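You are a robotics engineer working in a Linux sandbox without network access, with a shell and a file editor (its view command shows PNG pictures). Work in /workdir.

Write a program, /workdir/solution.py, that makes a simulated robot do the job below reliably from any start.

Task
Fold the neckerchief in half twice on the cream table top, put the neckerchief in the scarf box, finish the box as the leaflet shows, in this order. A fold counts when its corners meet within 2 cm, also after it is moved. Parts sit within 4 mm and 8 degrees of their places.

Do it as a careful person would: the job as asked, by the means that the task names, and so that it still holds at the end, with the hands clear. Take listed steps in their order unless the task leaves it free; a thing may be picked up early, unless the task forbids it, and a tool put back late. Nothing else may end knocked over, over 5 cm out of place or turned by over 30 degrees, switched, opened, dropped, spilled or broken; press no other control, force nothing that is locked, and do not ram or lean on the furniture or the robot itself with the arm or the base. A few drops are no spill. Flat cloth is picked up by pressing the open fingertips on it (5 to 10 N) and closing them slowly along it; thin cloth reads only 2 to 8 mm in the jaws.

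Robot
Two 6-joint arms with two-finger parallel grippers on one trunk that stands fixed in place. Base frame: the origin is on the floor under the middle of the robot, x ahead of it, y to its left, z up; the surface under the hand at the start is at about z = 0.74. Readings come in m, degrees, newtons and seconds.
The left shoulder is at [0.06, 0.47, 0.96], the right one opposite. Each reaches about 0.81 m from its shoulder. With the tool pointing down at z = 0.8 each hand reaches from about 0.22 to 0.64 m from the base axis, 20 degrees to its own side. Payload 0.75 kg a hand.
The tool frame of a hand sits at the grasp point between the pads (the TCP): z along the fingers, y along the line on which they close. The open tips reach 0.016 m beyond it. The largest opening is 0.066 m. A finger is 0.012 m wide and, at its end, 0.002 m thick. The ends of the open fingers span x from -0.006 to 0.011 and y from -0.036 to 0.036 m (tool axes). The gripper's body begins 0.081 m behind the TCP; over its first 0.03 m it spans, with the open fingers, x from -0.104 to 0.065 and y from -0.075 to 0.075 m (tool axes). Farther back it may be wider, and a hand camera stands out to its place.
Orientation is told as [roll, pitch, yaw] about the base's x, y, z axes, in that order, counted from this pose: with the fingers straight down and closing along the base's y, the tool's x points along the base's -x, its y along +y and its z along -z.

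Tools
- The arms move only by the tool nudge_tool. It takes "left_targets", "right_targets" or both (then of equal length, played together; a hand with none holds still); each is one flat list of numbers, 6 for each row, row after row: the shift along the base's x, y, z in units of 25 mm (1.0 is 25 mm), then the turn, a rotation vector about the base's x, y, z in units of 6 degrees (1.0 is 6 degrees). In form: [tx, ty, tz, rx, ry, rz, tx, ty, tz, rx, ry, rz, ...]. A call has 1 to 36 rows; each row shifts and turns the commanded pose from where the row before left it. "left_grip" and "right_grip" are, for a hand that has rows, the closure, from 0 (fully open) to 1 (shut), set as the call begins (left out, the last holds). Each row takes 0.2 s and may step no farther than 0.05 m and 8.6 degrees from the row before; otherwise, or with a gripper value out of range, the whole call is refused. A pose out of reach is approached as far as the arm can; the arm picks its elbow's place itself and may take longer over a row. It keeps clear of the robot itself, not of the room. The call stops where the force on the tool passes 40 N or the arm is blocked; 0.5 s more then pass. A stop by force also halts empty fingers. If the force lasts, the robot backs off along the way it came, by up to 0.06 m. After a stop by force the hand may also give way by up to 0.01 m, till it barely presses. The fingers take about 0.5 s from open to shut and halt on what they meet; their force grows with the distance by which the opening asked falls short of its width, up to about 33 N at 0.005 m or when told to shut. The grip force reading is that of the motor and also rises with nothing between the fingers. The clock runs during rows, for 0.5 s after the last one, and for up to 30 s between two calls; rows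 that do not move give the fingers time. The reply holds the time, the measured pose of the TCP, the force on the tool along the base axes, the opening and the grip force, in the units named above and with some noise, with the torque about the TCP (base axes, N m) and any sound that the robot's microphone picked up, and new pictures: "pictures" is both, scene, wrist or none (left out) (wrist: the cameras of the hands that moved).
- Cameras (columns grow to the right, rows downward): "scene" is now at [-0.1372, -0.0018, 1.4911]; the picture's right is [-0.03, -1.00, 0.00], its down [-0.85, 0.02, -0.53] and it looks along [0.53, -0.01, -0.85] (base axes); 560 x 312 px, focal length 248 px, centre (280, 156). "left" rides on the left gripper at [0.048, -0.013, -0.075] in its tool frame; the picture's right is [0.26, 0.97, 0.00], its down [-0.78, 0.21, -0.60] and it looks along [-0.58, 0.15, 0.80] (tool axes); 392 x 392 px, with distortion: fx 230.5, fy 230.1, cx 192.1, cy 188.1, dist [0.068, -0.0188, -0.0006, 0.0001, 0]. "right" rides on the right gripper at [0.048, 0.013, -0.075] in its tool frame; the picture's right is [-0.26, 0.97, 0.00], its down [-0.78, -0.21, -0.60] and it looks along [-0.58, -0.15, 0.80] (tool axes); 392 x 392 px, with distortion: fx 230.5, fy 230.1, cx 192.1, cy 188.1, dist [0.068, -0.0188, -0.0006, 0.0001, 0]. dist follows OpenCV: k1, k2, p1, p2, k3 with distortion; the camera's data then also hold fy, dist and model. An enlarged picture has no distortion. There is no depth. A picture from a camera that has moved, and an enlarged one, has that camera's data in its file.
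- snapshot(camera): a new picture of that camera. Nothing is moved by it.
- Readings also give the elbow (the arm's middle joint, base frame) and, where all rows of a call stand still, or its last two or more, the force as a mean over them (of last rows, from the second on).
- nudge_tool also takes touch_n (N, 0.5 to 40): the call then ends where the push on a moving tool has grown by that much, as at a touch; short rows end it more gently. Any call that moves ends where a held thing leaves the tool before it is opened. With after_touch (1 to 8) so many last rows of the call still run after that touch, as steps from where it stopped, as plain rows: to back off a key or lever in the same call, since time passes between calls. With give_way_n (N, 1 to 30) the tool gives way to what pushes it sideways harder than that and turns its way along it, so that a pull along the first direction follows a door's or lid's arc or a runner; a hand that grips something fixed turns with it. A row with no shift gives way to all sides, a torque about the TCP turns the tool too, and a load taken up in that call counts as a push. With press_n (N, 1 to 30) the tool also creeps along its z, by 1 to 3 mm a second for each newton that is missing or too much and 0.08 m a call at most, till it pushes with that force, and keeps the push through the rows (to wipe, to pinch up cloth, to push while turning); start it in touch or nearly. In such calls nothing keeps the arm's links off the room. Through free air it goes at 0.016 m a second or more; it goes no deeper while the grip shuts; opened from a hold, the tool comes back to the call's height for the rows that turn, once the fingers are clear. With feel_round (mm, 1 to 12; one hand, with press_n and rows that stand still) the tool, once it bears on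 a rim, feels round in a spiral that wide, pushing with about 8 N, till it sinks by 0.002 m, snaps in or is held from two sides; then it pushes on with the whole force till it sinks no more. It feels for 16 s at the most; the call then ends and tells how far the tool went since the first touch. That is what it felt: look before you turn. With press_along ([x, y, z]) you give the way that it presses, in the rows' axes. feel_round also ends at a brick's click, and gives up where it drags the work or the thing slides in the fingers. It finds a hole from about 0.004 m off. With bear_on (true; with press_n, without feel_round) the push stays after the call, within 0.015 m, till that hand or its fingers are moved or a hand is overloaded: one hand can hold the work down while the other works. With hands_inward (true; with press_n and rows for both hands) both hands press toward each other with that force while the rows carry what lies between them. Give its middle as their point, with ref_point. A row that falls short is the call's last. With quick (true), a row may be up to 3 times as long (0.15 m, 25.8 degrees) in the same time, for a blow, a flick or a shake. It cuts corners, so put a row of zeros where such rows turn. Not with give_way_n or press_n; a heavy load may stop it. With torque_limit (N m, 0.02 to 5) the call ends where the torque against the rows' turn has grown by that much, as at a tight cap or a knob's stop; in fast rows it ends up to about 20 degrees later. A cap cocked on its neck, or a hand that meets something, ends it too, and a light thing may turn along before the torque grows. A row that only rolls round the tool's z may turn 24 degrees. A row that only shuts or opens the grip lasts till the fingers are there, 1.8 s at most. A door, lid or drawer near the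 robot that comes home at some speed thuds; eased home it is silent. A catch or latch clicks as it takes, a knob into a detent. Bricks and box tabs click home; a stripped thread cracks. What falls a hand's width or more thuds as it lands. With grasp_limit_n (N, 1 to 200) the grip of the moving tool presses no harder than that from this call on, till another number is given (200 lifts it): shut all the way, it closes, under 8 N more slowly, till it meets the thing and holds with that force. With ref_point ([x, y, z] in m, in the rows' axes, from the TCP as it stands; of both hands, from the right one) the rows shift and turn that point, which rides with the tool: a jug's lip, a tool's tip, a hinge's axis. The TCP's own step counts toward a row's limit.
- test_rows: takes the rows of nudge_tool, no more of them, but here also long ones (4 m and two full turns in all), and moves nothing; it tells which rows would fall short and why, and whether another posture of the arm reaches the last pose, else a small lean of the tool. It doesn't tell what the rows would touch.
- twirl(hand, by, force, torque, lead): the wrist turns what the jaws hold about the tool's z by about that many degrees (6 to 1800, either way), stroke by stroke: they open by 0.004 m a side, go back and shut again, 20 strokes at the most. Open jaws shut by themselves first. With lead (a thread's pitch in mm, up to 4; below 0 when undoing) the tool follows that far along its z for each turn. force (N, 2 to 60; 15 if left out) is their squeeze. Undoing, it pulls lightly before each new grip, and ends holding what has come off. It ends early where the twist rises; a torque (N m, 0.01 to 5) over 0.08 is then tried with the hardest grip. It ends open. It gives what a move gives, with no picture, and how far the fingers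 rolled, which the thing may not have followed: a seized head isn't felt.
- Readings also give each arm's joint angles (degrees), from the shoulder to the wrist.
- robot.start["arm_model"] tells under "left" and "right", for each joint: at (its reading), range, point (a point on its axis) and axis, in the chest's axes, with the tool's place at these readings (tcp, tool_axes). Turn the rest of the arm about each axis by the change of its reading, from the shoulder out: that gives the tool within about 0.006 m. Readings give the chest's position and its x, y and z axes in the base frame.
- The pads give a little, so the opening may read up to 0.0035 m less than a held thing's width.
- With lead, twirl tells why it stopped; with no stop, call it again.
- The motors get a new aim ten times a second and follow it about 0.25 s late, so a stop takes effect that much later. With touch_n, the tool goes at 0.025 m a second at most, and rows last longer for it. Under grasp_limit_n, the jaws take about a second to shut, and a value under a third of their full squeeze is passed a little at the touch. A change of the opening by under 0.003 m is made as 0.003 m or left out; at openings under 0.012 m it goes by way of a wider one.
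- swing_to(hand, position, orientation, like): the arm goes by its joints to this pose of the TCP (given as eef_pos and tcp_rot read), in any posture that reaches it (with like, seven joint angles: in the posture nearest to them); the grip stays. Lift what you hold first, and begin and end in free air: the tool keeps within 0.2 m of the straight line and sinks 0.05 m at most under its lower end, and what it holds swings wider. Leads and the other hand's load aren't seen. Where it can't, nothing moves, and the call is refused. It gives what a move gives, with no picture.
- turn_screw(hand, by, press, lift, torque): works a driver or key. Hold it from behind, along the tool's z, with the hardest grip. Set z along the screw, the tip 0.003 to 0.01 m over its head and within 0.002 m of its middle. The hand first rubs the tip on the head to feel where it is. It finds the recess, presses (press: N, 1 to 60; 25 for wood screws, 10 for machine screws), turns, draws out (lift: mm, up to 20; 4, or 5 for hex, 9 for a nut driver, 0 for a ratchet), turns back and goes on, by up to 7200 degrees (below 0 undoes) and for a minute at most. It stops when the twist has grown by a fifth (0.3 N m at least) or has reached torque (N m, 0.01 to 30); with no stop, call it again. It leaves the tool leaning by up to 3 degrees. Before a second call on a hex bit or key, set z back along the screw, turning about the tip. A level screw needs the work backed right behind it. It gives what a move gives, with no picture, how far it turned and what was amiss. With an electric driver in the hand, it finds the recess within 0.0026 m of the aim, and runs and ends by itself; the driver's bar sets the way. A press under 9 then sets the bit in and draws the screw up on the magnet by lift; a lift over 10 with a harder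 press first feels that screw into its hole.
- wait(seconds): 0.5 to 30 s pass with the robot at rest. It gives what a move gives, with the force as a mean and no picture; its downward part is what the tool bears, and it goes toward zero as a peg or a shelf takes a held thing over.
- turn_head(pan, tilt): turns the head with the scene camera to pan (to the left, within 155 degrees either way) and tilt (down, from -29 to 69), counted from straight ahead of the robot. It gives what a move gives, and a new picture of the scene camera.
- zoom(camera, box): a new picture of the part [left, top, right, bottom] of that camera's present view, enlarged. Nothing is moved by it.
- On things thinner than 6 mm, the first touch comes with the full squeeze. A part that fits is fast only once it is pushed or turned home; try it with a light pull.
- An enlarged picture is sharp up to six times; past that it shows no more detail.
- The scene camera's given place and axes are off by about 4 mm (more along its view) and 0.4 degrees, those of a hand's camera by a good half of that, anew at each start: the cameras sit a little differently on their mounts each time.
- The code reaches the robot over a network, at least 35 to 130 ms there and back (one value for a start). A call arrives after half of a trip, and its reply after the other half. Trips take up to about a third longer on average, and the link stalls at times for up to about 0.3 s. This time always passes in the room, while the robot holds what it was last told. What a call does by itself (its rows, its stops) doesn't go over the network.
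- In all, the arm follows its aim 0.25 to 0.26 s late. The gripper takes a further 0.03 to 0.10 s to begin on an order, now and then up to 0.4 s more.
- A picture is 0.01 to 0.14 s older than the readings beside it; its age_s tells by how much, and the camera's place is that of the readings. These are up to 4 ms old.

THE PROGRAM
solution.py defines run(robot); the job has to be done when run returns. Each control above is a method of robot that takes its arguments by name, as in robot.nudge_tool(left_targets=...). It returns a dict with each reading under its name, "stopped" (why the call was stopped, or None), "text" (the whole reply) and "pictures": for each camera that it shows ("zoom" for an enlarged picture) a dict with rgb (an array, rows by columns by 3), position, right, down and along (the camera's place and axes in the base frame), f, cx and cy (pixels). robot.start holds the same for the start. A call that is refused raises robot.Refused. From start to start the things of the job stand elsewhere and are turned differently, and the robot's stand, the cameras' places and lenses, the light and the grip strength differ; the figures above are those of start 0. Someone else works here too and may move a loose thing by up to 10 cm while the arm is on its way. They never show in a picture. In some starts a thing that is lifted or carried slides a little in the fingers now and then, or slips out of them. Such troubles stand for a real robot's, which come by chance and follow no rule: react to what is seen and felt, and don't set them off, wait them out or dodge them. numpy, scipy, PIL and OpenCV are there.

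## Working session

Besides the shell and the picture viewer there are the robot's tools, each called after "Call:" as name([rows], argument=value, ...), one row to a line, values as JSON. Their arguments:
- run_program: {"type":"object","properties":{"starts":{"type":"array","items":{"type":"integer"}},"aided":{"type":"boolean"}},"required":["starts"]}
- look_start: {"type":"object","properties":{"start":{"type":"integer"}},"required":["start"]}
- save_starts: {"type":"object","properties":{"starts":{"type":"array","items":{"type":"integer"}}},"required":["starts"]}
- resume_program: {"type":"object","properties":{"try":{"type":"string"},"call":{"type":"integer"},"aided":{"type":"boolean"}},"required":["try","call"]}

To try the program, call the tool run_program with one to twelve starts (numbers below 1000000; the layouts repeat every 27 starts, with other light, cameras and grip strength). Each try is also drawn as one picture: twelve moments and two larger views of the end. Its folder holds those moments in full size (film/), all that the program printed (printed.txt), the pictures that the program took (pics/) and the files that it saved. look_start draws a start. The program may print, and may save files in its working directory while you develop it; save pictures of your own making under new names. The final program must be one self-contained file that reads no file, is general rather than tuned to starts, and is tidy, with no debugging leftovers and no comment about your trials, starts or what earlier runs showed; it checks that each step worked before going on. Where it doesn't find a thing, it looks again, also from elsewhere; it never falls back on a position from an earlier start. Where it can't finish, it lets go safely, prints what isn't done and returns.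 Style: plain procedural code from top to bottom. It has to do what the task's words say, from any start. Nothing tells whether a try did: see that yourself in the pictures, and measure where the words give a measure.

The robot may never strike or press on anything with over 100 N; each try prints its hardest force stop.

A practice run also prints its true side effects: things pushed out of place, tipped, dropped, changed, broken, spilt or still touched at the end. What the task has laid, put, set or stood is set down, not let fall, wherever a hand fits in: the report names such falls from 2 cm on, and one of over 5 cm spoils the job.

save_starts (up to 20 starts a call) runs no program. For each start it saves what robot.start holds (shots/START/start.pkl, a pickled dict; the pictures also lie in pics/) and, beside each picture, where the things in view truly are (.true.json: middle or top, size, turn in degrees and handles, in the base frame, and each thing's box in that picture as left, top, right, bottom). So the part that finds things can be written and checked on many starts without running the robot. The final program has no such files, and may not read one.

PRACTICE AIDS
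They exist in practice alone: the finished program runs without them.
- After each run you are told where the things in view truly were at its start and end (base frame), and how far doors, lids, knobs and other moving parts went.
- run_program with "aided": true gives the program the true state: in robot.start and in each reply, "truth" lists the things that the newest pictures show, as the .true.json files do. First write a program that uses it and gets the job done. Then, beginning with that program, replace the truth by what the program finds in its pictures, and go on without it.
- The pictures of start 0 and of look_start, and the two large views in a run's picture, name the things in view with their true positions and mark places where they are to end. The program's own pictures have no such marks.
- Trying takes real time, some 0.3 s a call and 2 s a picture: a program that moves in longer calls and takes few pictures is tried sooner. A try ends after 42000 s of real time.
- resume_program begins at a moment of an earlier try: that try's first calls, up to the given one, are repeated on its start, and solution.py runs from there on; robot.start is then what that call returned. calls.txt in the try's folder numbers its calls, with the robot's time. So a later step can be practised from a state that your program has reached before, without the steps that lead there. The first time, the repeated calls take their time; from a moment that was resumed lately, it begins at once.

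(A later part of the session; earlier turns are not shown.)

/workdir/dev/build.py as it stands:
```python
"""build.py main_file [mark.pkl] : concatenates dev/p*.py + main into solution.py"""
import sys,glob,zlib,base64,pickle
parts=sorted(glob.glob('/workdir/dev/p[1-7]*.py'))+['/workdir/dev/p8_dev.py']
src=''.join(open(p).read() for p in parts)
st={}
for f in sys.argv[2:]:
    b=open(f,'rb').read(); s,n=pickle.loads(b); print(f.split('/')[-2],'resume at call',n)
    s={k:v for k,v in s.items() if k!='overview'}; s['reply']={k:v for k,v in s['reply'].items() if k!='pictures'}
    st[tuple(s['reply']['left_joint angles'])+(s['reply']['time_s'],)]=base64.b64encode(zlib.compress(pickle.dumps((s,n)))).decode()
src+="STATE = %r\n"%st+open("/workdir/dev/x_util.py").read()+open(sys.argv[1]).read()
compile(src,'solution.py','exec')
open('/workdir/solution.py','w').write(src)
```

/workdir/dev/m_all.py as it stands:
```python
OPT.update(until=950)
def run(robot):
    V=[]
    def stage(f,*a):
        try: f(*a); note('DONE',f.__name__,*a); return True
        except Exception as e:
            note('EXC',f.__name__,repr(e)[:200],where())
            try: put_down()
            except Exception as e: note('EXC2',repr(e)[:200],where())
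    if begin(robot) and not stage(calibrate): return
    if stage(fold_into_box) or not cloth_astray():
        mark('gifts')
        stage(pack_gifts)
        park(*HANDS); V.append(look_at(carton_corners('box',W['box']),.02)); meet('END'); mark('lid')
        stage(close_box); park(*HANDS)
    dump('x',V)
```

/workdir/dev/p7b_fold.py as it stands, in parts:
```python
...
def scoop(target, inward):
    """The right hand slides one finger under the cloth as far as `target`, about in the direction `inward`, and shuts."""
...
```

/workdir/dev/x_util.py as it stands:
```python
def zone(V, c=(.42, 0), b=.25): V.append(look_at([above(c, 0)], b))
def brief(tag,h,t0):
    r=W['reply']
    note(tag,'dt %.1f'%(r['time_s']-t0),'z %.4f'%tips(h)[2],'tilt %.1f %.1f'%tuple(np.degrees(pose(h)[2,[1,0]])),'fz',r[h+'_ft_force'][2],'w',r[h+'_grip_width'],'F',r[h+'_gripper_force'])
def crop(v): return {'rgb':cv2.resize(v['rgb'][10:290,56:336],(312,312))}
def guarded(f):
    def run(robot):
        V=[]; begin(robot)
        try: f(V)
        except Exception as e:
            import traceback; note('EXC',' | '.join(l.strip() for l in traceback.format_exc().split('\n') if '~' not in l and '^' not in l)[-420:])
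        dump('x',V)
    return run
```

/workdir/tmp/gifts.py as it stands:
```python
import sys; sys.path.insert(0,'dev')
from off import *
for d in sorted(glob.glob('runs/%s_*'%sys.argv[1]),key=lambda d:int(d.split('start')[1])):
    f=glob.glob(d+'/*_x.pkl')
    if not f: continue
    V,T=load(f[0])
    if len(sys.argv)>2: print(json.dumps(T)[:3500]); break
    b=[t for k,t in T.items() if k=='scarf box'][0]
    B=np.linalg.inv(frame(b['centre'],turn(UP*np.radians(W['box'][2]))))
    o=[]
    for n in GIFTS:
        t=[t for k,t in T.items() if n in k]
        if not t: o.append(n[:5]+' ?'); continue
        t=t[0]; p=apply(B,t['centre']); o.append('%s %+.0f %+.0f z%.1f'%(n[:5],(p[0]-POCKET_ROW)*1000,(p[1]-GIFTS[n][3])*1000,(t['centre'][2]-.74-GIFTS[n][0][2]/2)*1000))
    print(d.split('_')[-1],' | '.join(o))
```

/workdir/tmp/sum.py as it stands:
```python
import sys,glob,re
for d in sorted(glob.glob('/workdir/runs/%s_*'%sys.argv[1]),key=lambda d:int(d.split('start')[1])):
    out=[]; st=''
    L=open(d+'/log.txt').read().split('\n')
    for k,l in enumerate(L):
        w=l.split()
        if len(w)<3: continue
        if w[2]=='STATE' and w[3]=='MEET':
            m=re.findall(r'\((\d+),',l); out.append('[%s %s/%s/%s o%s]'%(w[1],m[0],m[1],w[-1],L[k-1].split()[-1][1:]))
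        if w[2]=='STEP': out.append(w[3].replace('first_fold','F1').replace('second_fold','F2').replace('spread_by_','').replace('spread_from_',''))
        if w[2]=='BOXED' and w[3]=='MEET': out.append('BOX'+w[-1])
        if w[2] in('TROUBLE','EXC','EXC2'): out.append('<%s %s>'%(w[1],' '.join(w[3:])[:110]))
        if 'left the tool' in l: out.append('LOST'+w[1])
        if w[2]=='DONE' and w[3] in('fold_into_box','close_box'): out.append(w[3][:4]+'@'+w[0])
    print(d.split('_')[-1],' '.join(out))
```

```bash
cd /workdir; cut -c1-150 runs/103_start6/log.txt | grep -v -E "  sink|seated\?|at grip|gift_in .* None" | sed 's/  */ /g' | head -150; python3 tmp/gifts.py 103
```

```text
549 #318 resumed 318 ['stopped', 'text', 'time_s', 'left_eef_pos', 'left_tcp_rot', 'left_ft_force']
558 #324 DONE leave_square
565 #326 DONE put_down
565 #331 MARK look 331
565 #332 NODES 1 9
565 #333 STATE [ 0.589 -0.01 0.742 0.585 -0.013 0.744 0.581 -0.003 0.741 0.586 0. 0.742] 0.27
565 #333 STATE MEET [(5, 1, 0), (6, 3, 2)] max 13
565 #333 TWICE [-1.976 7.604 -2.204 -9.364] 0.255595003287311
565 #333 STEP box_square
580 #343 down [array([-1.568, 0.891, 3.263])]
581 #344 scoop [ 0.362 -0.07 ] 16.234155915910357 16.234155915910357 45 [-1.57 0.311 1.308]
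585 #345 slid [-4.058 0.055 1.405]
591 #346 scooped 0.0034
592 #347 raised 0.003
592 #347 draw 26 63.460095751697104
602 #350 IN BOX [-1.547 -3.632] 8 0.2267981591058514 [-17.577 -15.969] 1.3114041786556072
613 #360 MARK look 360
613 #361 IN BOX [-1.84 8.721] 9 0.2591190006574622 [-3.888 -0.437] -1.7359571853505997
613 #362 BOXED [ 0.457 -0.387 0.746 0.458 -0.391 0.748 0.447 -0.388 0.745 0.452 -0.383 0.746] 0.26
613 #362 BOXED MEET [(5, 1, 0), (6, 3, 0)] max 12
613 #362 DONE fold_into_box
613 #362 MARK gifts 362
613 #365 GIFT scent bottle forward_gift
613 #371 gift_in scent bottle scene (array([ 0.561, 0.302, 91.628]), 0.0, '', '0.27')
613 #371 pack scent bottle [ 0.561 0.302 91.628] None inf
613 #371 move left scent bottle [ 0.561 0.302 91.628] (270, 0, 0.01) [ 0.34 -0.017 45. ]
628 #373 close scent bottle [ 0.368 0.691 -0. ] -0.9430700917444454 0.6896173594422225
635 #377 gripped 0.0381 15.5 [-2.465 1.739 -1.835]
650 #387 set down [-1.308 -0.631 0.02 ]
660 #394 GIFT scent bottle forward_gift
660 #400 gift_in scent bottle scene (array([ 0.337, -0.019, 44.901]), 0.0, '', '0.29')
660 #400 pack scent bottle [ 0.337 -0.019 44.901] (0, 0, 0.017) 0.0990855471968942
670 #402 close scent bottle [-0.042 1.246 0. ] 1.5255054212983623 0.5604834459565703
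678 #408 gripped 0.0203 12.4 [-0.544 1.565 0.307]
683 #410 DROPPED scent bottle
698 #423 set down [ 0.966 0.244 -6.477]
708 #430 GIFT scent bottle forward_gift
708 #436 gift_in scent bottle scene (array([ 0.398, -0.173, 103.056]), 0.0, '', '0.39')
708 #436 pack scent bottle [ 0.398 -0.173 103.056] (0, 0, 0.017) 0.42518750709057507
716 #438 close scent bottle [-1.389 1.397 0. ] 0.6147368336398813 0.5917691660664961
724 #443 gripped 0.0203 12.1 [-0.751 0.152 -1.271]
735 #450 over [ 0.44 2.289 23.628] [ 0.615 -0.045 -0.391] [-4.9, 0.7, 1.8] 0.0203
746 #461 sunk [-0.479 -1.146 3.38 ] [-0.119 -0.012 -0.219] [-0.8, 1.1, 4.9] 0.0203
753 #468 GIFT cedar block forward_gift
753 #474 gift_in cedar block scene (array([ 0.381, -0.678, 46.651]), 0.0, '', '0.82')
753 #474 pack cedar block [ 0.381 -0.678 46.651] (270, 0, 0.017) 0.07405460634191315
758 #476 close cedar block [ 1.319 0.303 -0. ] -0.9339372366019703 0.3347211945517067
765 #480 gripped 0.0262 12.4 [-1.868 2.782 -1.354]
776 #487 over [ 0.852 0.756 23.929] [ 0.442 0.175 -0.022] [-0.4, -0.3, 3.1] 0.0262
786 #498 sunk [-0.443 -0.593 3.197] [-0.285 0.022 -0.193] [-5.0, -0.1, 7.7] 0.0262
793 #505 GIFT ring case forward_gift
793 #511 gift_in ring case scene (array([ 0.55 , 0.398, 55.46 ]), 0.0, '', '0.27')
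793 #511 pack ring case [ 0.55 0.398 55.46 ] None inf
793 #511 move left ring case [ 0.55 0.398 55.46 ] (270, 0, 0.01) [ 0.34 -0.017 45. ]
804 #513 close ring case [ 0.648 1.44 -0. ] -1.0670666542849503 0.6060978321553961
814 #520 gripped 0.0293 12.4 [-1.124 -1.303 -1.175]
831 #532 set down [-1.72 -0.468 -0.675]
841 #539 GIFT ring case forward_gift
841 #545 gift_in ring case scene (array([ 0.336, -0.019, 44.6 ]), 0.0, '', '0.22')
841 #545 pack ring case [ 0.336 -0.019 44.6 ] (0, 0, 0.017) 0.1019701807703056
851 #547 close ring case [-0.601 0.663 0. ] 0.7385819982855821 0.3378830028575738
859 #552 gripped 0.0293 12.7 [-0.071 1.211 0.318]
866 #554 DROPPED ring case
881 #564 set down [-0.67 1.332 -6.398]
890 #571 GIFT ring case forward_gift
890 #577 gift_in ring case scene (array([ 0.442, -0.387, 273.281]), 0.011, 'LYING', '0.71')
890 #577 move right ring case [ 0.442 -0.387 273.281] (180, 0, 0.01) [ 0.36 -0.177 270. ]
910 #579 close ring case [ 2.241 -2.229 -0. ] -1.635944613004881 0.4161136373217078
920 #586 gripped 0.0306 12.8 [-5.388 -0.461 -5.344]
934 #596 set down [2.002 1.326 3.288]
942 #603 GIFT ring case forward_gift
942 #609 gift_in ring case scene (array([ 0.363, -0.169, 260.413]), 0.0, 'LYING', '0.31')
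942 #609 righting ring case ('right', (0, -39, 0.009), 35)
950 #611 close ring case [ 0.36 3.381 -0. ] -1.136015717054363 0.3439661649552612
959 #618 gripped 0.0293 12.7 [1.161 1.273 0.333]
969 #625 set down [0.489 1.239 1.343]
978 #632 GIFT ring case forward_gift
978 #638 gift_in ring case scene (array([ 0.364, -0.163, 24.521]), 0.0, '', '0.29')
978 #638 pack ring case [ 0.364 -0.163 24.521] (0, 0, 0.017) 0.15140368953651517
986 #640 close ring case [0.081 0.527 0. ] 1.408340961436764 0.34968738155069695
995 #647 gripped 0.0293 12.2 [-0.6 -0.379 -1.284]
1008 #654 over [-0.428 -0.283 25.989] [ 0.021 -0.19 0.136] [1.2, 0.7, 3.3] 0.0293
1018 #665 sunk [2.559 0.421 2.962] [ 0.183 -0.493 0.089] [3.7, 0.6, 7.3] 0.0293
1024 #672 GIFT guest soap forward_gift
1024 #678 gift_in guest soap scene (array([ 0.459, -0.679, 46.799]), 0.0, '', '0.47')
1024 #678 pack guest soap [ 0.459 -0.679 46.799] (270, 0, 0.017) 0.10951547852808084
1030 #680 close guest soap [ 0.63 1.315 -0. ] -2.5025750539778358 0.27386656854083263
1039 #686 gripped 0.035 15.5 [-0.131 1.379 -1.071]
1049 #693 over [-0.042 1.865 23.928] [0.127 0.313 0.013] [-2.0, 0.5, 2.2] 0.035
1060 #704 sunk [-0.687 -1.301 3.718] [-0.082 -0.092 -0.103] [0.1, 0.8, 3.5] 0.035
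1066 #711 GIFT lip balm forward_gift
1066 #717 gift_in lip balm scene (array([ 0.537, -0.678, 45.001]), 0.0, '', '0.35')
1066 #717 pack lip balm [ 0.537 -0.678 45.001] (270, 0, 0.017) 0.15084807743163894
1072 #719 close lip balm [0.956 1.056 0. ] 0.7321076569413165 0.3606749658774326
1080 #724 gripped 0.0221 16.4 [ 0.778 0.138 -0.943]
1082 #726 DROPPED lip balm
1096 #738 set down [-0.421 0.398 -9.88 ]
1102 #745 GIFT lip balm forward_gift
1102 #751 gift_in lip balm scene (array([ 0.534, -0.666, 50.703]), 0.0, '', '0.30')
1102 #751 pack lip balm [ 0.534 -0.666 50.703] (270, 0, 0.017) 0.11885391950373236
1108 #753 close lip balm [1.105 0.594 0. ] 1.0896985801538506 0.347512210028319
1117 #759 gripped 0.0222 12.7 [ 0.464 0.075 -1.705]
1126 #766 over [ 2.263 3.532 22.828] [ 0.639 -0.008 -0.067] [-5.6, 1.3, 1.6] 0.0222
1136 #777 sunk [-1.114 -0.997 3.491] [-0.162 0.212 0.078] [-3.0, 0.1, 6.3] 0.0222
1142 #784 GIFT guest soap press_down
1158 #797 pressed down guest soap [-0.248 0.559 0.666]
1163 #803 DONE pack_gifts
1163 #805 END [ 0.46 -0.39 0.746 0.458 -0.397 0.748 0.449 -0.39 0.745 0.454 -0.385 0.746] 0.27
1163 #805 END MEET [(7, 3, 2), (8, 1, 0)] max 13
1163 #805 MARK lid 805
1163 #812 fit_lid scene 130 0.22 [-0. -0. -0.079] [ 0.251 7.65 -0.011]
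1163 #812 lid [0.363 0.356 0.74 ] [ 0. -0.]
1169 #814 fit_lid left 80 0.28 [-0.117 -0.066 -0.054] [ 0.019 -0.466 0.491]
1174 #817 knot 0.0262 33.3
1182 #818 fit_lid left 43 0.12 [ 0.027 -0.148 -0.045] [1.424 2.141 1.336]
1188 #825 set down [-0.174 -1.236 1.778]
1198 #838 fit_lid scene 152 0.22 [-0. 0. -2.752] [ 4.25 -2.287 0.007]
1198 #838 lid [ 0.354 -0.002 0.74 ] [-0. -0.]
1208 #842 fit_lid right 78 0.25 [-0.025 0.08 -0.049] [-2.113 0.124 2.664]
1214 #846 knot 0.0264 33.1
1221 #847 fit_lid right 44 0.21 [ 0.986 -0.244 0.479] [-0.192 1.092 1.384]
1224 #850 over [ 4.636 -0.324 50.936] [ 0.026 -0.818 -0.302] [-1.3, 0.5, 1.1] 0.0264
1237 #864 sunk [-1.027 0.516 21.276] [0.006 0.063 0.138] [-7.2, 1.9, 6.7] 0.0264
1244 #875 fit_lid scene 128 0.17 [-0.125 0.021 -0.26 ] [ 8.563 -5.464 -1.691]
1244 #875 lid [ 0.385 -0.487 0.758] [-0.021 -0.126]
1244 #875 DONE close_box
start6 scent +1 -0 z8.0 | cedar +1 +0 z3.5 | ring  +1 -1 z4.0 | guest +1 -1 z4.0 | lip b -1 -1 z3.5
```

```bash
cd /workdir
mkdir -p tmp/v103 && cp dev/p*.py tmp/v103/; python3 dev/build.py dev/m_all.py
```

```text
(no output)
```

Call:
run_program(starts=[3,4,7,8,10,13,14,15,17,18,19,20], aided=true)

```text
start 3: the program ran to its end; ended at 2488 s after 1660 calls; force stops 0; side effects: gift case on the floor; picture: runs/104_start3/film.png
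truly, at the start (base frame, m): neckerchief middle [0.424, -0.053, 0.758], its own corners [[0.427, 0.051, 0.741], [0.36, -0.06, 0.741], [0.418, -0.197, 0.741], [0.545, -0.014, 0.743]], 24% lying open; cream table top top [0.56, 0.0, 0.74], turned -90.0 degrees; scarf box top [0.359, -0.385, 0.744], turned -90.0 degrees; scarf box lid middle [0.39, 0.458, 0.766], turned -3.0 degrees; scent bottle middle [0.447, 0.209, 0.756], turned -179.0 degrees; cedar block middle [0.602, 0.135, 0.755], turned 47.0 degrees; ring case middle [0.545, 0.248, 0.755], turned -84.0 degrees; guest soap middle [0.658, -0.32, 0.754], turned 150.0 degrees; lip balm middle [0.594, -0.331, 0.754], turned -82.0 degrees; scarf box middle [0.39, -0.385, 0.76], turned -90.0 degrees
truly, at the end (base frame, m): neckerchief middle [0.342, -0.009, 0.744], its own corners [[0.184, 0.092, 0.691], [0.468, 0.144, 0.741], [0.498, -0.143, 0.741], [0.254, -0.151, 0.755]], 67% lying open; cream table top top [0.56, 0.0, 0.74], turned -90.0 degrees; scarf box top [0.358, -0.386, 0.744], turned -91.0 degrees; scarf box lid middle [0.388, -0.386, 0.786], turned -91.0 degrees; scent bottle middle [0.256, 0.219, 0.75], turned 122.0 degrees; cedar block middle [0.539, -0.081, 0.755], turned 147.0 degrees; scarf box middle [0.389, -0.387, 0.76], turned -91.0 degrees

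start 4: the program ran to its end; ended at 2540 s after 1647 calls; force stops 0; side effects: none; picture: runs/104_start4/film.png
truly, at the start (base frame, m): neckerchief middle [0.447, 0.159, 0.759], its own corners [[0.431, 0.244, 0.741], [0.391, 0.153, 0.741], [0.406, -0.017, 0.741], [0.509, 0.177, 0.741]], 27% lying open; cream table top top [0.56, 0.1, 0.74], turned -90.0 degrees; scarf box top [0.36, -0.285, 0.744], turned -90.0 degrees; scarf box lid middle [0.432, 0.501, 0.766], turned -84.0 degrees; scent bottle middle [0.682, 0.542, 0.756], turned -42.0 degrees; cedar block middle [0.743, 0.293, 0.755], turned 9.0 degrees; ring case middle [0.47, 0.294, 0.755], turned 60.0 degrees; guest soap middle [0.376, -0.054, 0.754], turned -178.0 degrees; lip balm middle [0.645, -0.189, 0.754], turned 58.0 degrees; scarf box middle [0.39, -0.285, 0.76], turned -90.0 degrees
truly, at the end (base frame, m): neckerchief middle [0.33, -0.115, 0.754], its own corners [[0.456, -0.103, 0.749], [0.38, -0.095, 0.746], [0.346, 0.056, 0.741], [0.266, -0.127, 0.74]], 21% lying open; cream table top top [0.56, 0.1, 0.74], turned -90.0 degrees; scarf box top [0.361, -0.3, 0.744], turned -88.0 degrees; scarf box lid middle [0.391, -0.298, 0.786], turned -88.0 degrees; scent bottle middle [0.333, -0.045, 0.751], turned 91.0 degrees; cedar block middle [0.356, -0.13, 0.756], turned 2.0 degrees; ring case middle [0.49, -0.144, 0.755], turned 0.0 degrees; guest soap middle [0.516, -0.343, 0.758], turned 92.0 degrees; lip balm middle [0.518, -0.389, 0.758], turned 2.0 degrees

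start 7: the program ran to its end; ended at 2870 s after 1856 calls; force stops 0; side effects: none; picture: runs/104_start7/film.png
truly, at the start (base frame, m): neckerchief middle [0.444, -0.026, 0.758], its own corners [[0.457, 0.071, 0.741], [0.377, -0.013, 0.741], [0.404, -0.171, 0.741], [0.536, -0.028, 0.741]], 26% lying open; cream table top top [0.56, 0.0, 0.74], turned -90.0 degrees; scarf box top [0.359, -0.385, 0.744], turned -90.0 degrees; scarf box lid middle [0.383, 0.35, 0.766], turned -87.0 degrees; scent bottle middle [0.638, 0.102, 0.756], turned -154.0 degrees; cedar block middle [0.718, 0.218, 0.755], turned -161.0 degrees; ring case middle [0.487, 0.581, 0.755], turned 26.0 degrees; guest soap middle [0.547, -0.199, 0.754], turned -62.0 degrees; lip balm middle [0.581, -0.369, 0.754], turned -113.0 degrees; scarf box middle [0.39, -0.385, 0.76], turned -90.0 degrees
truly, at the end (base frame, m): neckerchief middle [0.356, -0.05, 0.745], its own corners [[0.266, 0.108, 0.743], [0.252, -0.176, 0.751], [0.53, -0.109, 0.741], [0.483, 0.14, 0.741]], 64% lying open; cream table top top [0.56, 0.0, 0.74], turned -90.0 degrees; scarf box top [0.35, -0.382, 0.744], turned -92.0 degrees; scarf box lid middle [0.381, -0.383, 0.786], turned -92.0 degrees; scent bottle middle [0.582, 0.167, 0.756], turned -105.0 degrees; cedar block middle [0.631, 0.037, 0.753], turned 63.0 degrees; ring case middle [0.621, 0.26, 0.755], turned 1.0 degrees; scarf box middle [0.381, -0.383, 0.76], turned -92.0 degrees

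start 8: the program ran to its end; ended at 2447 s after 1603 calls; force stops 0; side effects: none; picture: runs/104_start8/film.png
truly, at the start (base frame, m): neckerchief middle [0.487, -0.034, 0.759], its own corners [[0.471, 0.055, 0.741], [0.434, -0.062, 0.741], [0.464, -0.208, 0.741], [0.537, 0.018, 0.741]], 23% lying open; scarf box top [0.359, -0.385, 0.744], turned -90.0 degrees; scarf box lid middle [0.419, 0.438, 0.766], turned -28.0 degrees; scent bottle middle [0.529, 0.194, 0.756], turned -71.0 degrees; cedar block middle [0.693, 0.355, 0.755], turned -64.0 degrees; ring case middle [0.338, 0.018, 0.755], turned 37.0 degrees; guest soap middle [0.572, -0.153, 0.754], turned 88.0 degrees; lip balm middle [0.665, -0.444, 0.754], turned -176.0 degrees; folded shorts middle [0.339, 1.111, 0.78], turned -90.0 degrees; folded shorts middle [0.34, 1.118, 0.764], turned -89.0 degrees; folded shorts middle [0.347, 1.118, 0.748], turned -91.0 degrees
truly, at the end (base frame, m): neckerchief middle [0.311, -0.207, 0.747], its own corners [[0.291, 0.043, 0.741], [0.199, -0.272, 0.634], [0.244, -0.305, 0.748], [0.515, -0.216, 0.755]], 58% lying open; cream table top top [0.56, 0.0, 0.74], turned -90.0 degrees; scarf box top [0.355, -0.381, 0.744], turned -91.0 degrees; scarf box lid middle [0.384, -0.38, 0.789], turned -91.0 degrees; ring case middle [0.509, -0.383, 0.759], turned -1.0 degrees; scarf box middle [0.385, -0.381, 0.76], turned -91.0 degrees

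start 10: the program ran to its end; ended at 2887 s after 1845 calls; force stops 0; side effects: gift cedar on the floor; picture: runs/104_start10/film.png
truly, at the start (base frame, m): neckerchief middle [0.465, -0.005, 0.759], its own corners [[0.455, 0.096, 0.743], [0.433, -0.023, 0.741], [0.43, -0.161, 0.741], [0.523, 0.036, 0.741]], 20% lying open; cream table top top [0.56, 0.0, 0.74], turned -90.0 degrees; scarf box top [0.359, -0.385, 0.744], turned -90.0 degrees; scarf box lid middle [0.391, 0.389, 0.766], turned -164.0 degrees; scent bottle middle [0.715, 0.411, 0.756], turned -50.0 degrees; cedar block middle [0.685, 0.248, 0.755], turned -23.0 degrees; ring case middle [0.621, 0.147, 0.755], turned -89.0 degrees; guest soap middle [0.379, -0.186, 0.754], turned 82.0 degrees; lip balm middle [0.536, -0.215, 0.754], turned -15.0 degrees; scarf box middle [0.39, -0.385, 0.76], turned -90.0 degrees
truly, at the end (base frame, m): neckerchief middle [0.278, -0.085, 0.739], its own corners [[0.198, -0.046, 0.622], [0.224, -0.189, 0.741], [0.459, -0.211, 0.745], [0.311, 0.098, 0.755]], 44% lying open; cream table top top [0.56, 0.0, 0.74], turned -90.0 degrees; scarf box top [0.361, -0.385, 0.744], turned -90.0 degrees; scarf box lid middle [0.391, -0.385, 0.786], turned 89.0 degrees; scent bottle middle [0.539, -0.162, 0.75], turned -44.0 degrees; ring case middle [0.491, -0.154, 0.755], turned -90.0 degrees; scarf box middle [0.392, -0.385, 0.76], turned -90.0 degrees

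start 13: the program ran to its end; ended at 2758 s after 1937 calls; force stops 0; side effects: neckerchief is still touched; picture: runs/104_start13/film.png
truly, at the start (base frame, m): neckerchief middle [0.429, -0.045, 0.761], its own corners [[0.396, 0.051, 0.743], [0.371, -0.072, 0.741], [0.393, -0.217, 0.741], [0.496, 0.019, 0.741]], 25% lying open; cream table top top [0.56, 0.0, 0.74], turned -90.0 degrees; scarf box top [0.359, -0.385, 0.744], turned -90.0 degrees; scarf box lid middle [0.471, 0.403, 0.766], turned -98.0 degrees; scent bottle middle [0.361, 0.185, 0.756], turned 153.0 degrees; cedar block middle [0.394, 0.126, 0.755], turned -3.0 degrees; ring case middle [0.579, 0.199, 0.755], turned -97.0 degrees; guest soap middle [0.64, -0.4, 0.754], turned 27.0 degrees; lip balm middle [0.649, -0.265, 0.754], turned 75.0 degrees; scarf box middle [0.39, -0.385, 0.76], turned -90.0 degrees
truly, at the end (base frame, m): neckerchief middle [0.277, -0.191, 0.755], its own corners [[0.446, -0.174, 0.741], [0.251, -0.126, 0.747], [0.202, -0.29, 0.741], [0.392, -0.188, 0.759]], 22% lying open; cream table top top [0.56, 0.0, 0.74], turned -90.0 degrees; scarf box top [0.353, -0.383, 0.744], turned -90.0 degrees; scarf box lid middle [0.382, -0.383, 0.786], turned -90.0 degrees; scent bottle middle [0.398, -0.146, 0.756], turned -180.0 degrees; cedar block middle [0.317, -0.149, 0.755], turned -91.0 degrees; ring case middle [0.477, -0.151, 0.755], turned -180.0 degrees; scarf box middle [0.383, -0.383, 0.76], turned -90.0 degrees

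start 14: the program ran to its end; ended at 2639 s after 1828 calls; force stops 0; side effects: neckerchief is still touched; picture: runs/104_start14/film.png
truly, at the start (base frame, m): neckerchief middle [0.395, -0.085, 0.758], its own corners [[0.372, 0.005, 0.743], [0.338, -0.106, 0.741], [0.373, -0.265, 0.741], [0.462, -0.054, 0.741]], 25% lying open; cream table top top [0.56, -0.05, 0.74], turned -90.0 degrees; scarf box top [0.36, -0.435, 0.744], turned -90.0 degrees; scarf box lid middle [0.38, 0.372, 0.766], turned -89.0 degrees; scent bottle middle [0.592, 0.208, 0.756], turned 27.0 degrees; cedar block middle [0.526, 0.183, 0.755], turned 175.0 degrees; ring case middle [0.586, 0.044, 0.755], turned -75.0 degrees; guest soap middle [0.608, -0.286, 0.754], turned -112.0 degrees; lip balm middle [0.609, -0.157, 0.754], turned -136.0 degrees; scarf box middle [0.39, -0.435, 0.76], turned -90.0 degrees
truly, at the end (base frame, m): neckerchief middle [0.272, -0.114, 0.751], its own corners [[0.182, -0.078, 0.753], [0.39, -0.146, 0.769], [0.341, 0.108, 0.741], [0.261, -0.203, 0.741]], 35% lying open; cream table top top [0.56, -0.05, 0.74], turned -90.0 degrees; scarf box top [0.358, -0.434, 0.744], turned -90.0 degrees; scarf box lid middle [0.357, -0.004, 0.777], turned -90.0 degrees; scent bottle middle [0.37, -0.146, 0.752], turned 1.0 degrees; cedar block middle [0.493, -0.149, 0.755], turned -90.0 degrees; ring case middle [0.444, -0.15, 0.755], turned -90.0 degrees; guest soap middle [0.511, -0.483, 0.758], turned -89.0 degrees; lip balm middle [0.513, -0.529, 0.758], turned 180.0 degrees; scarf box middle [0.389, -0.434, 0.76], turned -90.0 degrees

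start 15: the program ran to its end; ended at 3185 s after 2171 calls; force stops 0; side effects: none; picture: runs/104_start15/film.png
truly, at the start (base frame, m): neckerchief middle [0.437, 0.029, 0.759], its own corners [[0.438, 0.132, 0.741], [0.373, 0.028, 0.741], [0.452, -0.103, 0.741], [0.558, 0.083, 0.743]], 27% lying open; cream table top top [0.56, 0.05, 0.74], turned -90.0 degrees; scarf box top [0.359, -0.335, 0.744], turned -90.0 degrees; scarf box lid middle [0.415, 0.435, 0.766], turned -88.0 degrees; scent bottle middle [0.398, 0.218, 0.756], turned -70.0 degrees; cedar block middle [0.664, 0.464, 0.755], turned 72.0 degrees; ring case middle [0.766, 0.46, 0.755], turned 128.0 degrees; guest soap middle [0.523, -0.16, 0.754], turned 43.0 degrees; lip balm middle [0.639, 0.057, 0.754], turned 124.0 degrees; scarf box middle [0.39, -0.335, 0.76], turned -90.0 degrees
truly, at the end (base frame, m): neckerchief middle [0.327, -0.152, 0.748], its own corners [[0.472, -0.119, 0.741], [0.329, 0.0, 0.741], [0.176, -0.243, 0.68], [0.486, -0.209, 0.75]], 31% lying open; cream table top top [0.56, 0.05, 0.74], turned -90.0 degrees; scarf box top [0.358, -0.336, 0.744], turned -90.0 degrees; scarf box lid middle [0.351, -0.009, 0.777], turned -90.0 degrees; scent bottle middle [0.597, 0.229, 0.756], turned -44.0 degrees; cedar block middle [0.587, 0.145, 0.755], turned 91.0 degrees; ring case middle [0.37, -0.155, 0.755], turned -1.0 degrees; guest soap middle [0.511, -0.385, 0.758], turned 91.0 degrees; lip balm middle [0.424, -0.135, 0.751], turned 3.0 degrees

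start 17: the program ran to its end; ended at 2257 s after 1413 calls; force stops 0; side effects: none; picture: runs/104_start17/film.png
truly, at the start (base frame, m): neckerchief middle [0.455, -0.048, 0.758], its own corners [[0.472, 0.043, 0.741], [0.397, -0.052, 0.74], [0.423, -0.197, 0.741], [0.548, -0.056, 0.742]], 22% lying open; cream table top top [0.56, 0.0, 0.74], turned -90.0 degrees; scarf box top [0.359, -0.385, 0.744], turned -90.0 degrees; scarf box lid middle [0.42, 0.402, 0.766], turned -88.0 degrees; scent bottle middle [0.715, 0.207, 0.756], turned -152.0 degrees; cedar block middle [0.448, 0.129, 0.755], turned 66.0 degrees; ring case middle [0.729, 0.354, 0.755], turned -174.0 degrees; guest soap middle [0.642, -0.225, 0.754], turned 51.0 degrees; lip balm middle [0.605, -0.322, 0.754], turned 2.0 degrees; scarf box middle [0.39, -0.385, 0.76], turned -90.0 degrees
truly, at the end (base frame, m): cream table top top [0.56, 0.0, 0.74], turned -90.0 degrees; scarf box top [0.314, -0.007, 0.744], turned -89.0 degrees; scarf box lid middle [0.344, -0.006, 0.789], turned -89.0 degrees; scent bottle middle [0.466, 0.085, 0.76], turned 91.0 degrees; cedar block middle [0.468, 0.038, 0.759], turned 1.0 degrees; ring case middle [0.468, -0.006, 0.759], turned 1.0 degrees

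start 18: the program ran to its end; ended at 3205 s after 2384 calls; force stops 0; side effects: gift cedar on the floor; picture: runs/104_start18/film.png
truly, at the start (base frame, m): neckerchief middle [0.471, -0.042, 0.758], its own corners [[0.478, 0.056, 0.741], [0.405, -0.046, 0.741], [0.439, -0.206, 0.741], [0.542, -0.008, 0.741]], 24% lying open; cream table top top [0.56, 0.0, 0.74], turned -90.0 degrees; scarf box top [0.36, -0.385, 0.744], turned -90.0 degrees; scarf box lid middle [0.431, 0.394, 0.766], turned -2.0 degrees; scent bottle middle [0.578, 0.115, 0.756], turned -119.0 degrees; cedar block middle [0.606, 0.22, 0.755], turned 110.0 degrees; ring case middle [0.509, 0.141, 0.755], turned 101.0 degrees; guest soap middle [0.638, -0.108, 0.754], turned 163.0 degrees; lip balm middle [0.578, -0.399, 0.754], turned 159.0 degrees; scarf box middle [0.39, -0.385, 0.76], turned -90.0 degrees
truly, at the end (base frame, m): neckerchief middle [0.373, -0.033, 0.745], its own corners [[0.534, 0.165, 0.741], [0.282, 0.074, 0.764], [0.273, -0.076, 0.741], [0.557, -0.182, 0.743]], 64% lying open; cream table top top [0.56, 0.0, 0.74], turned -90.0 degrees; scarf box top [0.36, -0.385, 0.744], turned -90.0 degrees; scarf box lid middle [0.359, 0.006, 0.779], turned -90.0 degrees; scent bottle middle [0.194, 0.145, 0.757], turned 168.0 degrees; ring case middle [0.583, 0.045, 0.755], turned 158.0 degrees; guest soap middle [0.605, -0.22, 0.754], turned 135.0 degrees; lip balm middle [0.578, -0.399, 0.754], turned 159.0 degrees; scarf box middle [0.39, -0.385, 0.76], turned -90.0 degrees

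start 19: the program ran to its end; ended at 2681 s after 1543 calls; force stops 2, the hardest at 46 N; side effects: none; picture: runs/104_start19/film.png
truly, at the start (base frame, m): neckerchief middle [0.389, -0.093, 0.758], its own corners [[0.377, -0.002, 0.741], [0.346, -0.112, 0.741], [0.334, -0.251, 0.741], [0.467, -0.023, 0.741]], 25% lying open; cream table top top [0.56, -0.05, 0.74], turned -90.0 degrees; scarf box top [0.359, -0.435, 0.744], turned -90.0 degrees; scarf box lid middle [0.416, 0.382, 0.766], turned -80.0 degrees; scent bottle middle [0.715, 0.47, 0.756], turned -85.0 degrees; cedar block middle [0.382, 0.162, 0.755], turned -165.0 degrees; ring case middle [0.647, 0.144, 0.755], turned 137.0 degrees; guest soap middle [0.582, -0.187, 0.754], turned -100.0 degrees; lip balm middle [0.594, -0.357, 0.754], turned -74.0 degrees; scarf box middle [0.39, -0.435, 0.76], turned -90.0 degrees
truly, at the end (base frame, m):

start 20: the program ran to its end; ended at 3013 s after 2026 calls; force stops 0; side effects: gift lid is still touched; picture: runs/104_start20/film.png
truly, at the start (base frame, m): neckerchief middle [0.428, 0.032, 0.76], its own corners [[0.415, 0.115, 0.743], [0.373, 0.008, 0.741], [0.386, -0.129, 0.741], [0.496, 0.055, 0.741]], 27% lying open; cream table top top [0.56, 0.1, 0.74], turned -90.0 degrees; scarf box top [0.359, -0.285, 0.744], turned -90.0 degrees; scarf box lid middle [0.421, 0.566, 0.766], turned -165.0 degrees; scent bottle middle [0.587, 0.306, 0.756], turned 173.0 degrees; cedar block middle [0.67, 0.2, 0.755], turned 121.0 degrees; ring case middle [0.598, 0.201, 0.755], turned 86.0 degrees; guest soap middle [0.607, -0.321, 0.754], turned 163.0 degrees; lip balm middle [0.608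, -0.086, 0.754], turned 79.0 degrees; scarf box middle [0.39, -0.285, 0.76], turned -90.0 degrees; leaflet middle [0.798, -0.207, 0.873], turned -89.0 degrees
truly, at the end (base frame, m): neckerchief middle [0.369, 0.047, 0.746], its own corners [[0.548, -0.05, 0.741], [0.495, 0.248, 0.745], [0.189, 0.122, 0.741], [0.224, -0.094, 0.752]], 67% lying open; cream table top top [0.56, 0.1, 0.74], turned -90.0 degrees; scarf box top [0.359, -0.285, 0.744], turned -90.0 degrees; scarf box lid middle [0.334, 0.004, 0.779], turned 90.0 degrees; scent bottle middle [0.561, 0.083, 0.756], turned 177.0 degrees; guest soap middle [0.622, -0.24, 0.754], turned -90.0 degrees; lip balm middle [0.644, -0.004, 0.754], turned 80.0 degrees
```

```bash
cd /workdir; python3 tmp/sum.py 104 | cut -c1-1100
```

```text
start3 [#136 130/135/248 o.24] heap [#158 123/149/249 o.24] heap LOST#189 [#253 136/140/287 o.38] heap [#322 105/260/362 o.49] heap [#398 148/186/334 o.35] heap [#466 195/259/413 o.5] edge [#491 296/308/479 o.75] edge <#515 fold_into_box Trouble('the neckerchief is not folded and in the box') fold_into_box<stage> <#1582 pack_gifts Trouble('not in its pocket: scent bottle, cedar block, ring case') pack_gifts<stage> clos@2486
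start4 [#113 99/103/262 o.27] heap [#139 30/49/147 o.19] heap [#209 37/167/289 o.4] heap [#284 48/172/308 o.27] heap [#351 244/258/402 o.63] edge [#390 187/204/344 o.5] heap [#468 212/224/350 o.53] edge [#494 231/245/385 o.55] edge <#518 fold_into_box Trouble('the neckerchief is not folded and in the box') fold_into_box<stage> <#1570 pack_gifts Trouble('not in its pocket: scent bottle, cedar block, ring case') pack_gifts<stage> clos@2538
start7 [#103 116/127/248 o.26] heap [#171 225/272/454 o.65] edge [#197 305/309/496 o.81] edge [#230 232/281/460 o.65] edge [#262 302/364/503 o.86] heap [#332 121/153/375 o.3] heap [#404 117/119/337 o.29] heap [#482 146/179/338 o.31] heap [#504 160/186/341 o.32] heap <#571 fold_into_box Trouble('the neckerchief is not folded and in the box') fold_into_box<stage> <#1779 pack_gifts Trouble('not in its pocket: scent bottle, cedar block, ring case') pack_gifts<stage> clos@2869
start8 fetch_cloth [#127 71/104/156 o.19] heap [#204 138/191/327 o.28] heap fetch_cloth fetch_cloth [#264 58/72/152 o.16] heap [#291 46/72/167 o.18] heap [#358 200/206/321 o.48] edge [#380 204/206/331 o.49] heap [#448 259/273/424 o.69] edge [#474 307/319/484 o.76] edge <#498 fold_into_box Trouble('the neckerchief is not folded and in the box') fold_into_box<stage> LOST#593 LOST#594 <#1529 pack_gifts Trouble('not in its pocket: scent bottle, cedar block, guest soap') pack_gifts<stage> clos@2445
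start10 [#130 91/108/258 o.2] heap LOST#181 [#214 220/241/388 o.48] heap [#283 201/203/364 o.44] heap [#358 235/238/402 o.53] heap [#428 90/156/242 o.4] heap <#494 fold_into_box Trouble('the neckerchief is not folded and in the box') fold_into_box<stage> <#1769 pack_gifts Trouble('not in its pocket: scent bottle, cedar block, ring case, guest soap') pack_gifts<stage> clos@2885
start13 [#166 105/126/268 o.25] heap [#251 158/177/327 o.39] heap [#323 136/198/314 o.42] edge [#357 188/192/345 o.55] edge [#384 210/213/350 o.53] heap [#427 34/86/180 o.16] heap [#451 42/88/188 o.16] heap [#480 60/111/176 o.16] heap [#509 16/32/52 o.16] heap [#533 16/31/53 o.16] heap <#601 fold_into_box Trouble('the neckerchief is not folded and in the box') fold_into_box<stage> <#1859 pack_gifts Trouble('not in its pocket: scent bottle, cedar block, ring case') pack_gifts<stage> clos@2756
start14 [#168 108/116/270 o.25] heap [#235 149/216/308 o.39] heap [#305 22/214/397 o.33] heap [#382 231/280/470 o.7] edge [#410 269/342/507 o.8] edge [#438 234/294/451 o.71] edge LOST#458 [#469 238/288/454 o.7] heap <#536 fold_into_box Trouble('the neckerchief is not folded and in the box') fold_into_box<stage> <#1685 pack_gifts Trouble('not in its pocket: scent bottle, cedar block, ring case') pack_gifts<stage> <#1826 close_box Trouble('the lid is not on the box') close_box<stage>
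start15 [#117 123/130/235 o.27] heap [#189 170/290/399 o.73] edge LOST#202 [#218 209/233/390 o.54] edge [#245 210/272/419 o.59] edge [#288 307/319/508 o.81] heap [#365 291/299/484 o.73] edge [#400 290/335/488 o.8] edge [#427 244/318/477 o.75] edge [#454 217/288/399 o.61] heap [#525 113/220/328 o.37] heap <#593 fold_into_box Trouble('the neckerchief is not folded and in the box') fold_into_box<stage> <#2044 pack_gifts Trouble('not in its pocket: scent bottle, cedar block, ring case, lip balm') pack_gifts<stage> <#2169 close_box Trouble('the lid is not on the box') close_box<stage>
start17 [#109 121/125/245 o.22] heap [#177 277/278/466 o.77] edge [#202 274/318/500 o.75] edge [#235 255/269/456 o.67] edge [#261 287/339/505 o.8] heap [#330 18/198/331 o.26] heap [#356 28/32/67 o.13] heap [#389 53/80/141 o.13] heap [#411 53/81/141 o.13] heap [#502 202/310/441 o.69] heap <#569 fold_into_box Trouble('the neckerchief is not folded and in the box') fold_into_box<stage> LOST#585 <#1275 pack_gifts Trouble('not in its pocket: guest soap') pack_gifts<stage> <#1413 close_box Trouble('the lid is not on the box') close_box<stage>
start18 [#203 91/125/265 o.24] heap [#408 213/247/406 o.59] edge [#569 214/229/361 o.64] edge <#728 fold_into_box Trouble('the neckerchief is not folded and in the box') fold_into_box<stage> <#2291 pack_gifts Trouble('not in its pocket: scent bottle, cedar block, ring case, guest soap, lip balm') pack_gifts> <#2384 close_box Trouble('the lid is not on the box') close_box<stage>
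start19 [#105 92/114/264 o.25] heap [#173 206/293/444 o.6] edge [#208 225/306/482 o.67] edge [#229 228/308/478 o.69] edge [#254 257/271/427 o.64] heap [#323 220/255/412 o.51] heap [#400 131/181/370 o.43] heap [#421 131/180/373 o.42] heap [#491 177/246/425 o.63] edge <#522 fold_into_box Trouble('the neckerchief is not folded and in the box') fold_into_box<stage> LOST#1247 <#1462 pack_gifts Trouble('not in its pocket: ring case, guest soap, lip balm') pack_gifts<stage> clos@2680
start20 [#158 101/115/246 o.27] heap [#241 197/298/441 o.64] edge [#275 279/315/487 o.73] edge [#309 275/293/463 o.7] edge [#335 288/305/482 o.72] heap [#407 23/92/255 o.28] heap [#441 47/52/152 o.11] heap [#470 47/52/152 o.11] heap [#505 57/67/140 o.16] heap <#579 fold_into_box Trouble('the neckerchief is not folded and in the box') fold_into_box<stage> <#1890 pack_gifts Trouble('not in its pocket: scent bottle, cedar block, ring case, guest soap, lip balm') pack_gifts> <#2024 close_box Trouble('the lid is not on the box') close_box<stage>
```

```bash
cd /workdir; cat tmp/states.py; python3 tmp/states.py 5 0.62 104_7:103,171,197,230,262 104_17:109,177,202,235,261 104_20:158,241,275,309,335 104_19:105,173,208,229,254
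```

```text
import sys; sys.path.insert(0,'/workdir/dev')
from off import *
# usage: states.py cols scale run_start:call ...
ims=[]
for a in sys.argv[3:]:
    d,calls=a.split(':'); d=glob.glob('/workdir/runs/'+d.replace('_','_start'))[0]
    F=sorted(glob.glob(d+'/*_state.pkl')+glob.glob(d+'/*_boxed.pkl'),key=lambda f:int(f.split('/')[-1].split('_')[0]))
    F=[f for f in F if 'mark' not in f]
    for c in calls.split(','):
        f=F[int(c[1:])] if c[0]=='i' else [f for f in F if int(f.split('/')[-1].split('_')[0])==int(c)][0]
        v,T=load(f); y=cloth_middle(); plan=cloth_plan(v,np.array([.2,y-.3]),np.array([.72,y+.3]))
        im=draw_corners(v,plan,[],T,float(sys.argv[2])); cv2.putText(im,a.split(':')[0]+' '+f.split('/')[-1][:-10],(3,14),0,.45,(0,0,255),1); ims.append(im)
montage('/workdir/tmp/a.png',ims,int(sys.argv[1]))
```

View /workdir/tmp/a.png

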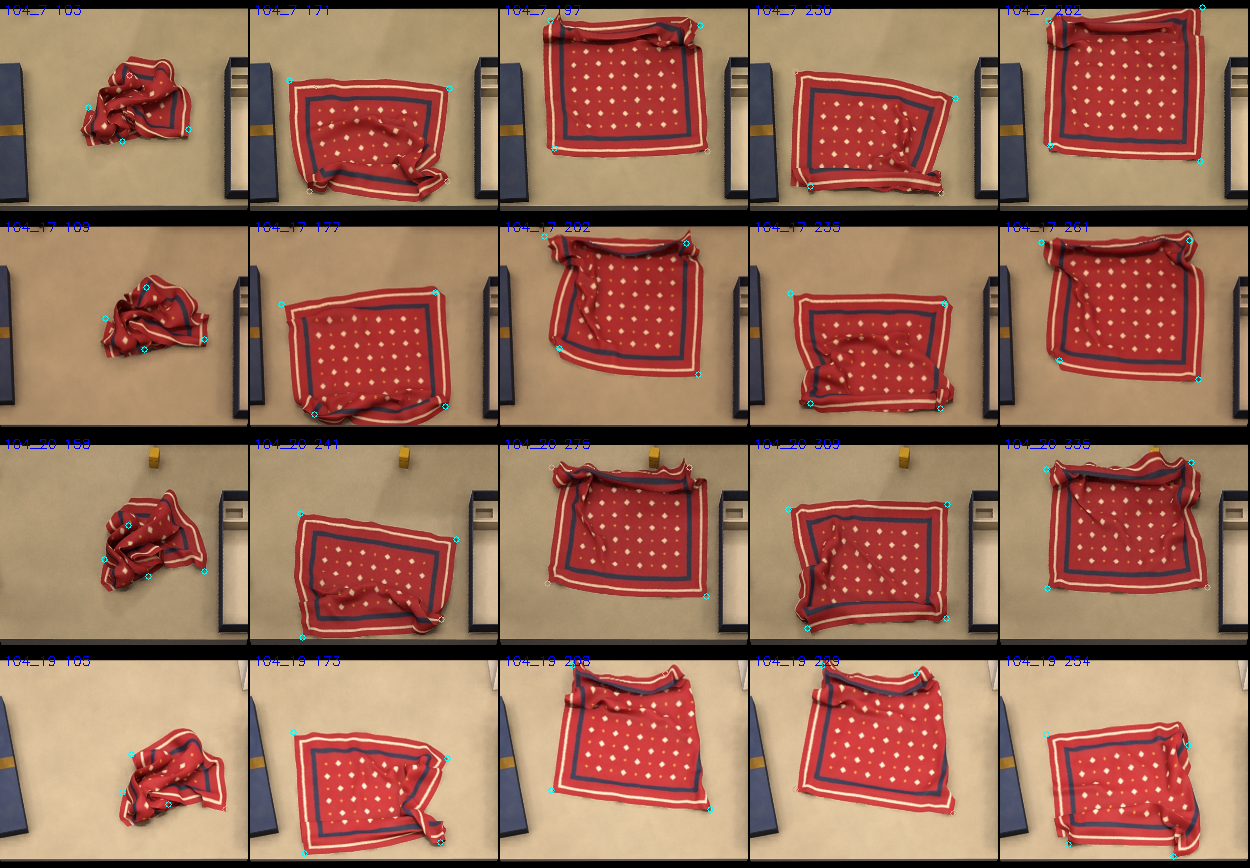

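```bash
cd /workdir; awk '{n=substr($2,2)+0} n>=140 && n<=231' runs/104_start7/log.txt | grep -v -E "MARK|down|pressed|seated|gift_in|lifted|MEET" | sed 's/array//g; s/  */ /g' | cut -c1-175; python3 tmp/states.py 6 0.52 104_3:136,158,253,322,398,466 104_4:113,139,209,284,351,390 104_10:130,214,283,358,428 104_13:166,251,323,357 104_14:168,235,305,382 104_8:127,204,358 104_15:117,189
```

```text
267 #141 close look left [-0.402 0.306] 0.00
267 #141 tip left 1 (([0.329, 0.037]), -47.13665338234047, np.int64(0))
284 #151 pinched [('left', 0.0021)]
288 #153 haul [([ 2., -8., -5.]), ([ 3., -1., -10.])] [0.0021, 0.0023]
294 #159 taut [221.241 231.673 244.347 258.081 269.852 282.633]
299 #160 haul [([ 1., -2., 6.]), ([1., 0., 7.])] [0.0021, 0.0023]
299 #161 hang1 [ 0.713 0.179 0.807 0.659 0.128 1.124 0.666 -0.169 1.144 0.671 -0.198 0.814] 0.16
302 #162 haul [([-5., 2., 7.]), ([ 0., -4., 8.])] [0.0021, 0.0023]
311 #170 NODES 2 21
311 #171 STATE [ 0.523 0.189 0.741 0.256 0.141 0.757 0.28 -0.194 0.741 0.505 -0.198 0.742] 0.65
311 #171 STEP spread_by_edge
325 #172 close look left [-0.411 -0.302] 0.01
325 #172 close look right [0.074 0.704] 0.01
341 #182 stuck [0.0078, 0.006]
342 #183 pinched [('left', 0.0023), ('right', 0.006)]
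344 #184 edge pair 0.32799999999999996 88.34685672953432 {'left': 0, 'right': 0}
346 #185 haul [([10., 5., 7.]), ([ 7., -5., -4.])] [0.0021, 0.0021]
350 #186 haul [([ 4., -1., 0.]), ([ 8., -0., 17.])] [0.0021, 0.0021]
350 #187 hang1 [ 0.265 0.132 1.122 0.226 0.144 0.805 0.23 -0.228 0.819 0.258 -0.168 1.133] 0.16
354 #188 haul [([-8., 2., 8.]), ([-8., -1., -1.])] [0.0021, 0.0021]
363 #196 NODES 2 31
363 #197 STATE [ 0.669 0.163 0.741 0.36 0.153 0.741 0.352 -0.218 0.741 0.657 -0.202 0.742] 0.81
363 #197 STEP spread_by_edge
377 #198 close look left [-0.167 -0.291] 0.00
377 #198 close look right [-0.561 0.882] 0.04
399 #215 stuck [0.0065, 0.0034]
401 #216 pinched [('left', 0.0021), ('right', 0.0034)]
402 #217 edge pair 0.32799999999999996 91.02956041610243 {'left': 0, 'right': 0}
404 #218 haul [([ 2., 3., -7.]), ([ 5., -8., -8.])] [0.0021, 0.0023]
409 #219 haul [([ 7., -2., 3.]), ([ 4., 4., -0.])] [0.0021, 0.0023]
409 #220 hang1 [ 0.65 0.165 0.784 0.664 0.127 1.144 0.65 -0.156 1.122 0.703 -0.208 0.812] 0.12
412 #221 haul [([ 3., 6., 18.]), ([ 2., -5., 17.])] [0.0018, 0.0023]
421 #229 NODES 3 22
421 #230 STATE [ 0.546 0.173 0.741 0.267 0.138 0.743 0.25 -0.179 0.741 0.48 -0.212 0.744] 0.65
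421 #230 STEP spread_by_edge
438 #231 close look left [-0.1 -0.223] 0.00
438 #231 close look right [-0.383 0.616] 0.01
```

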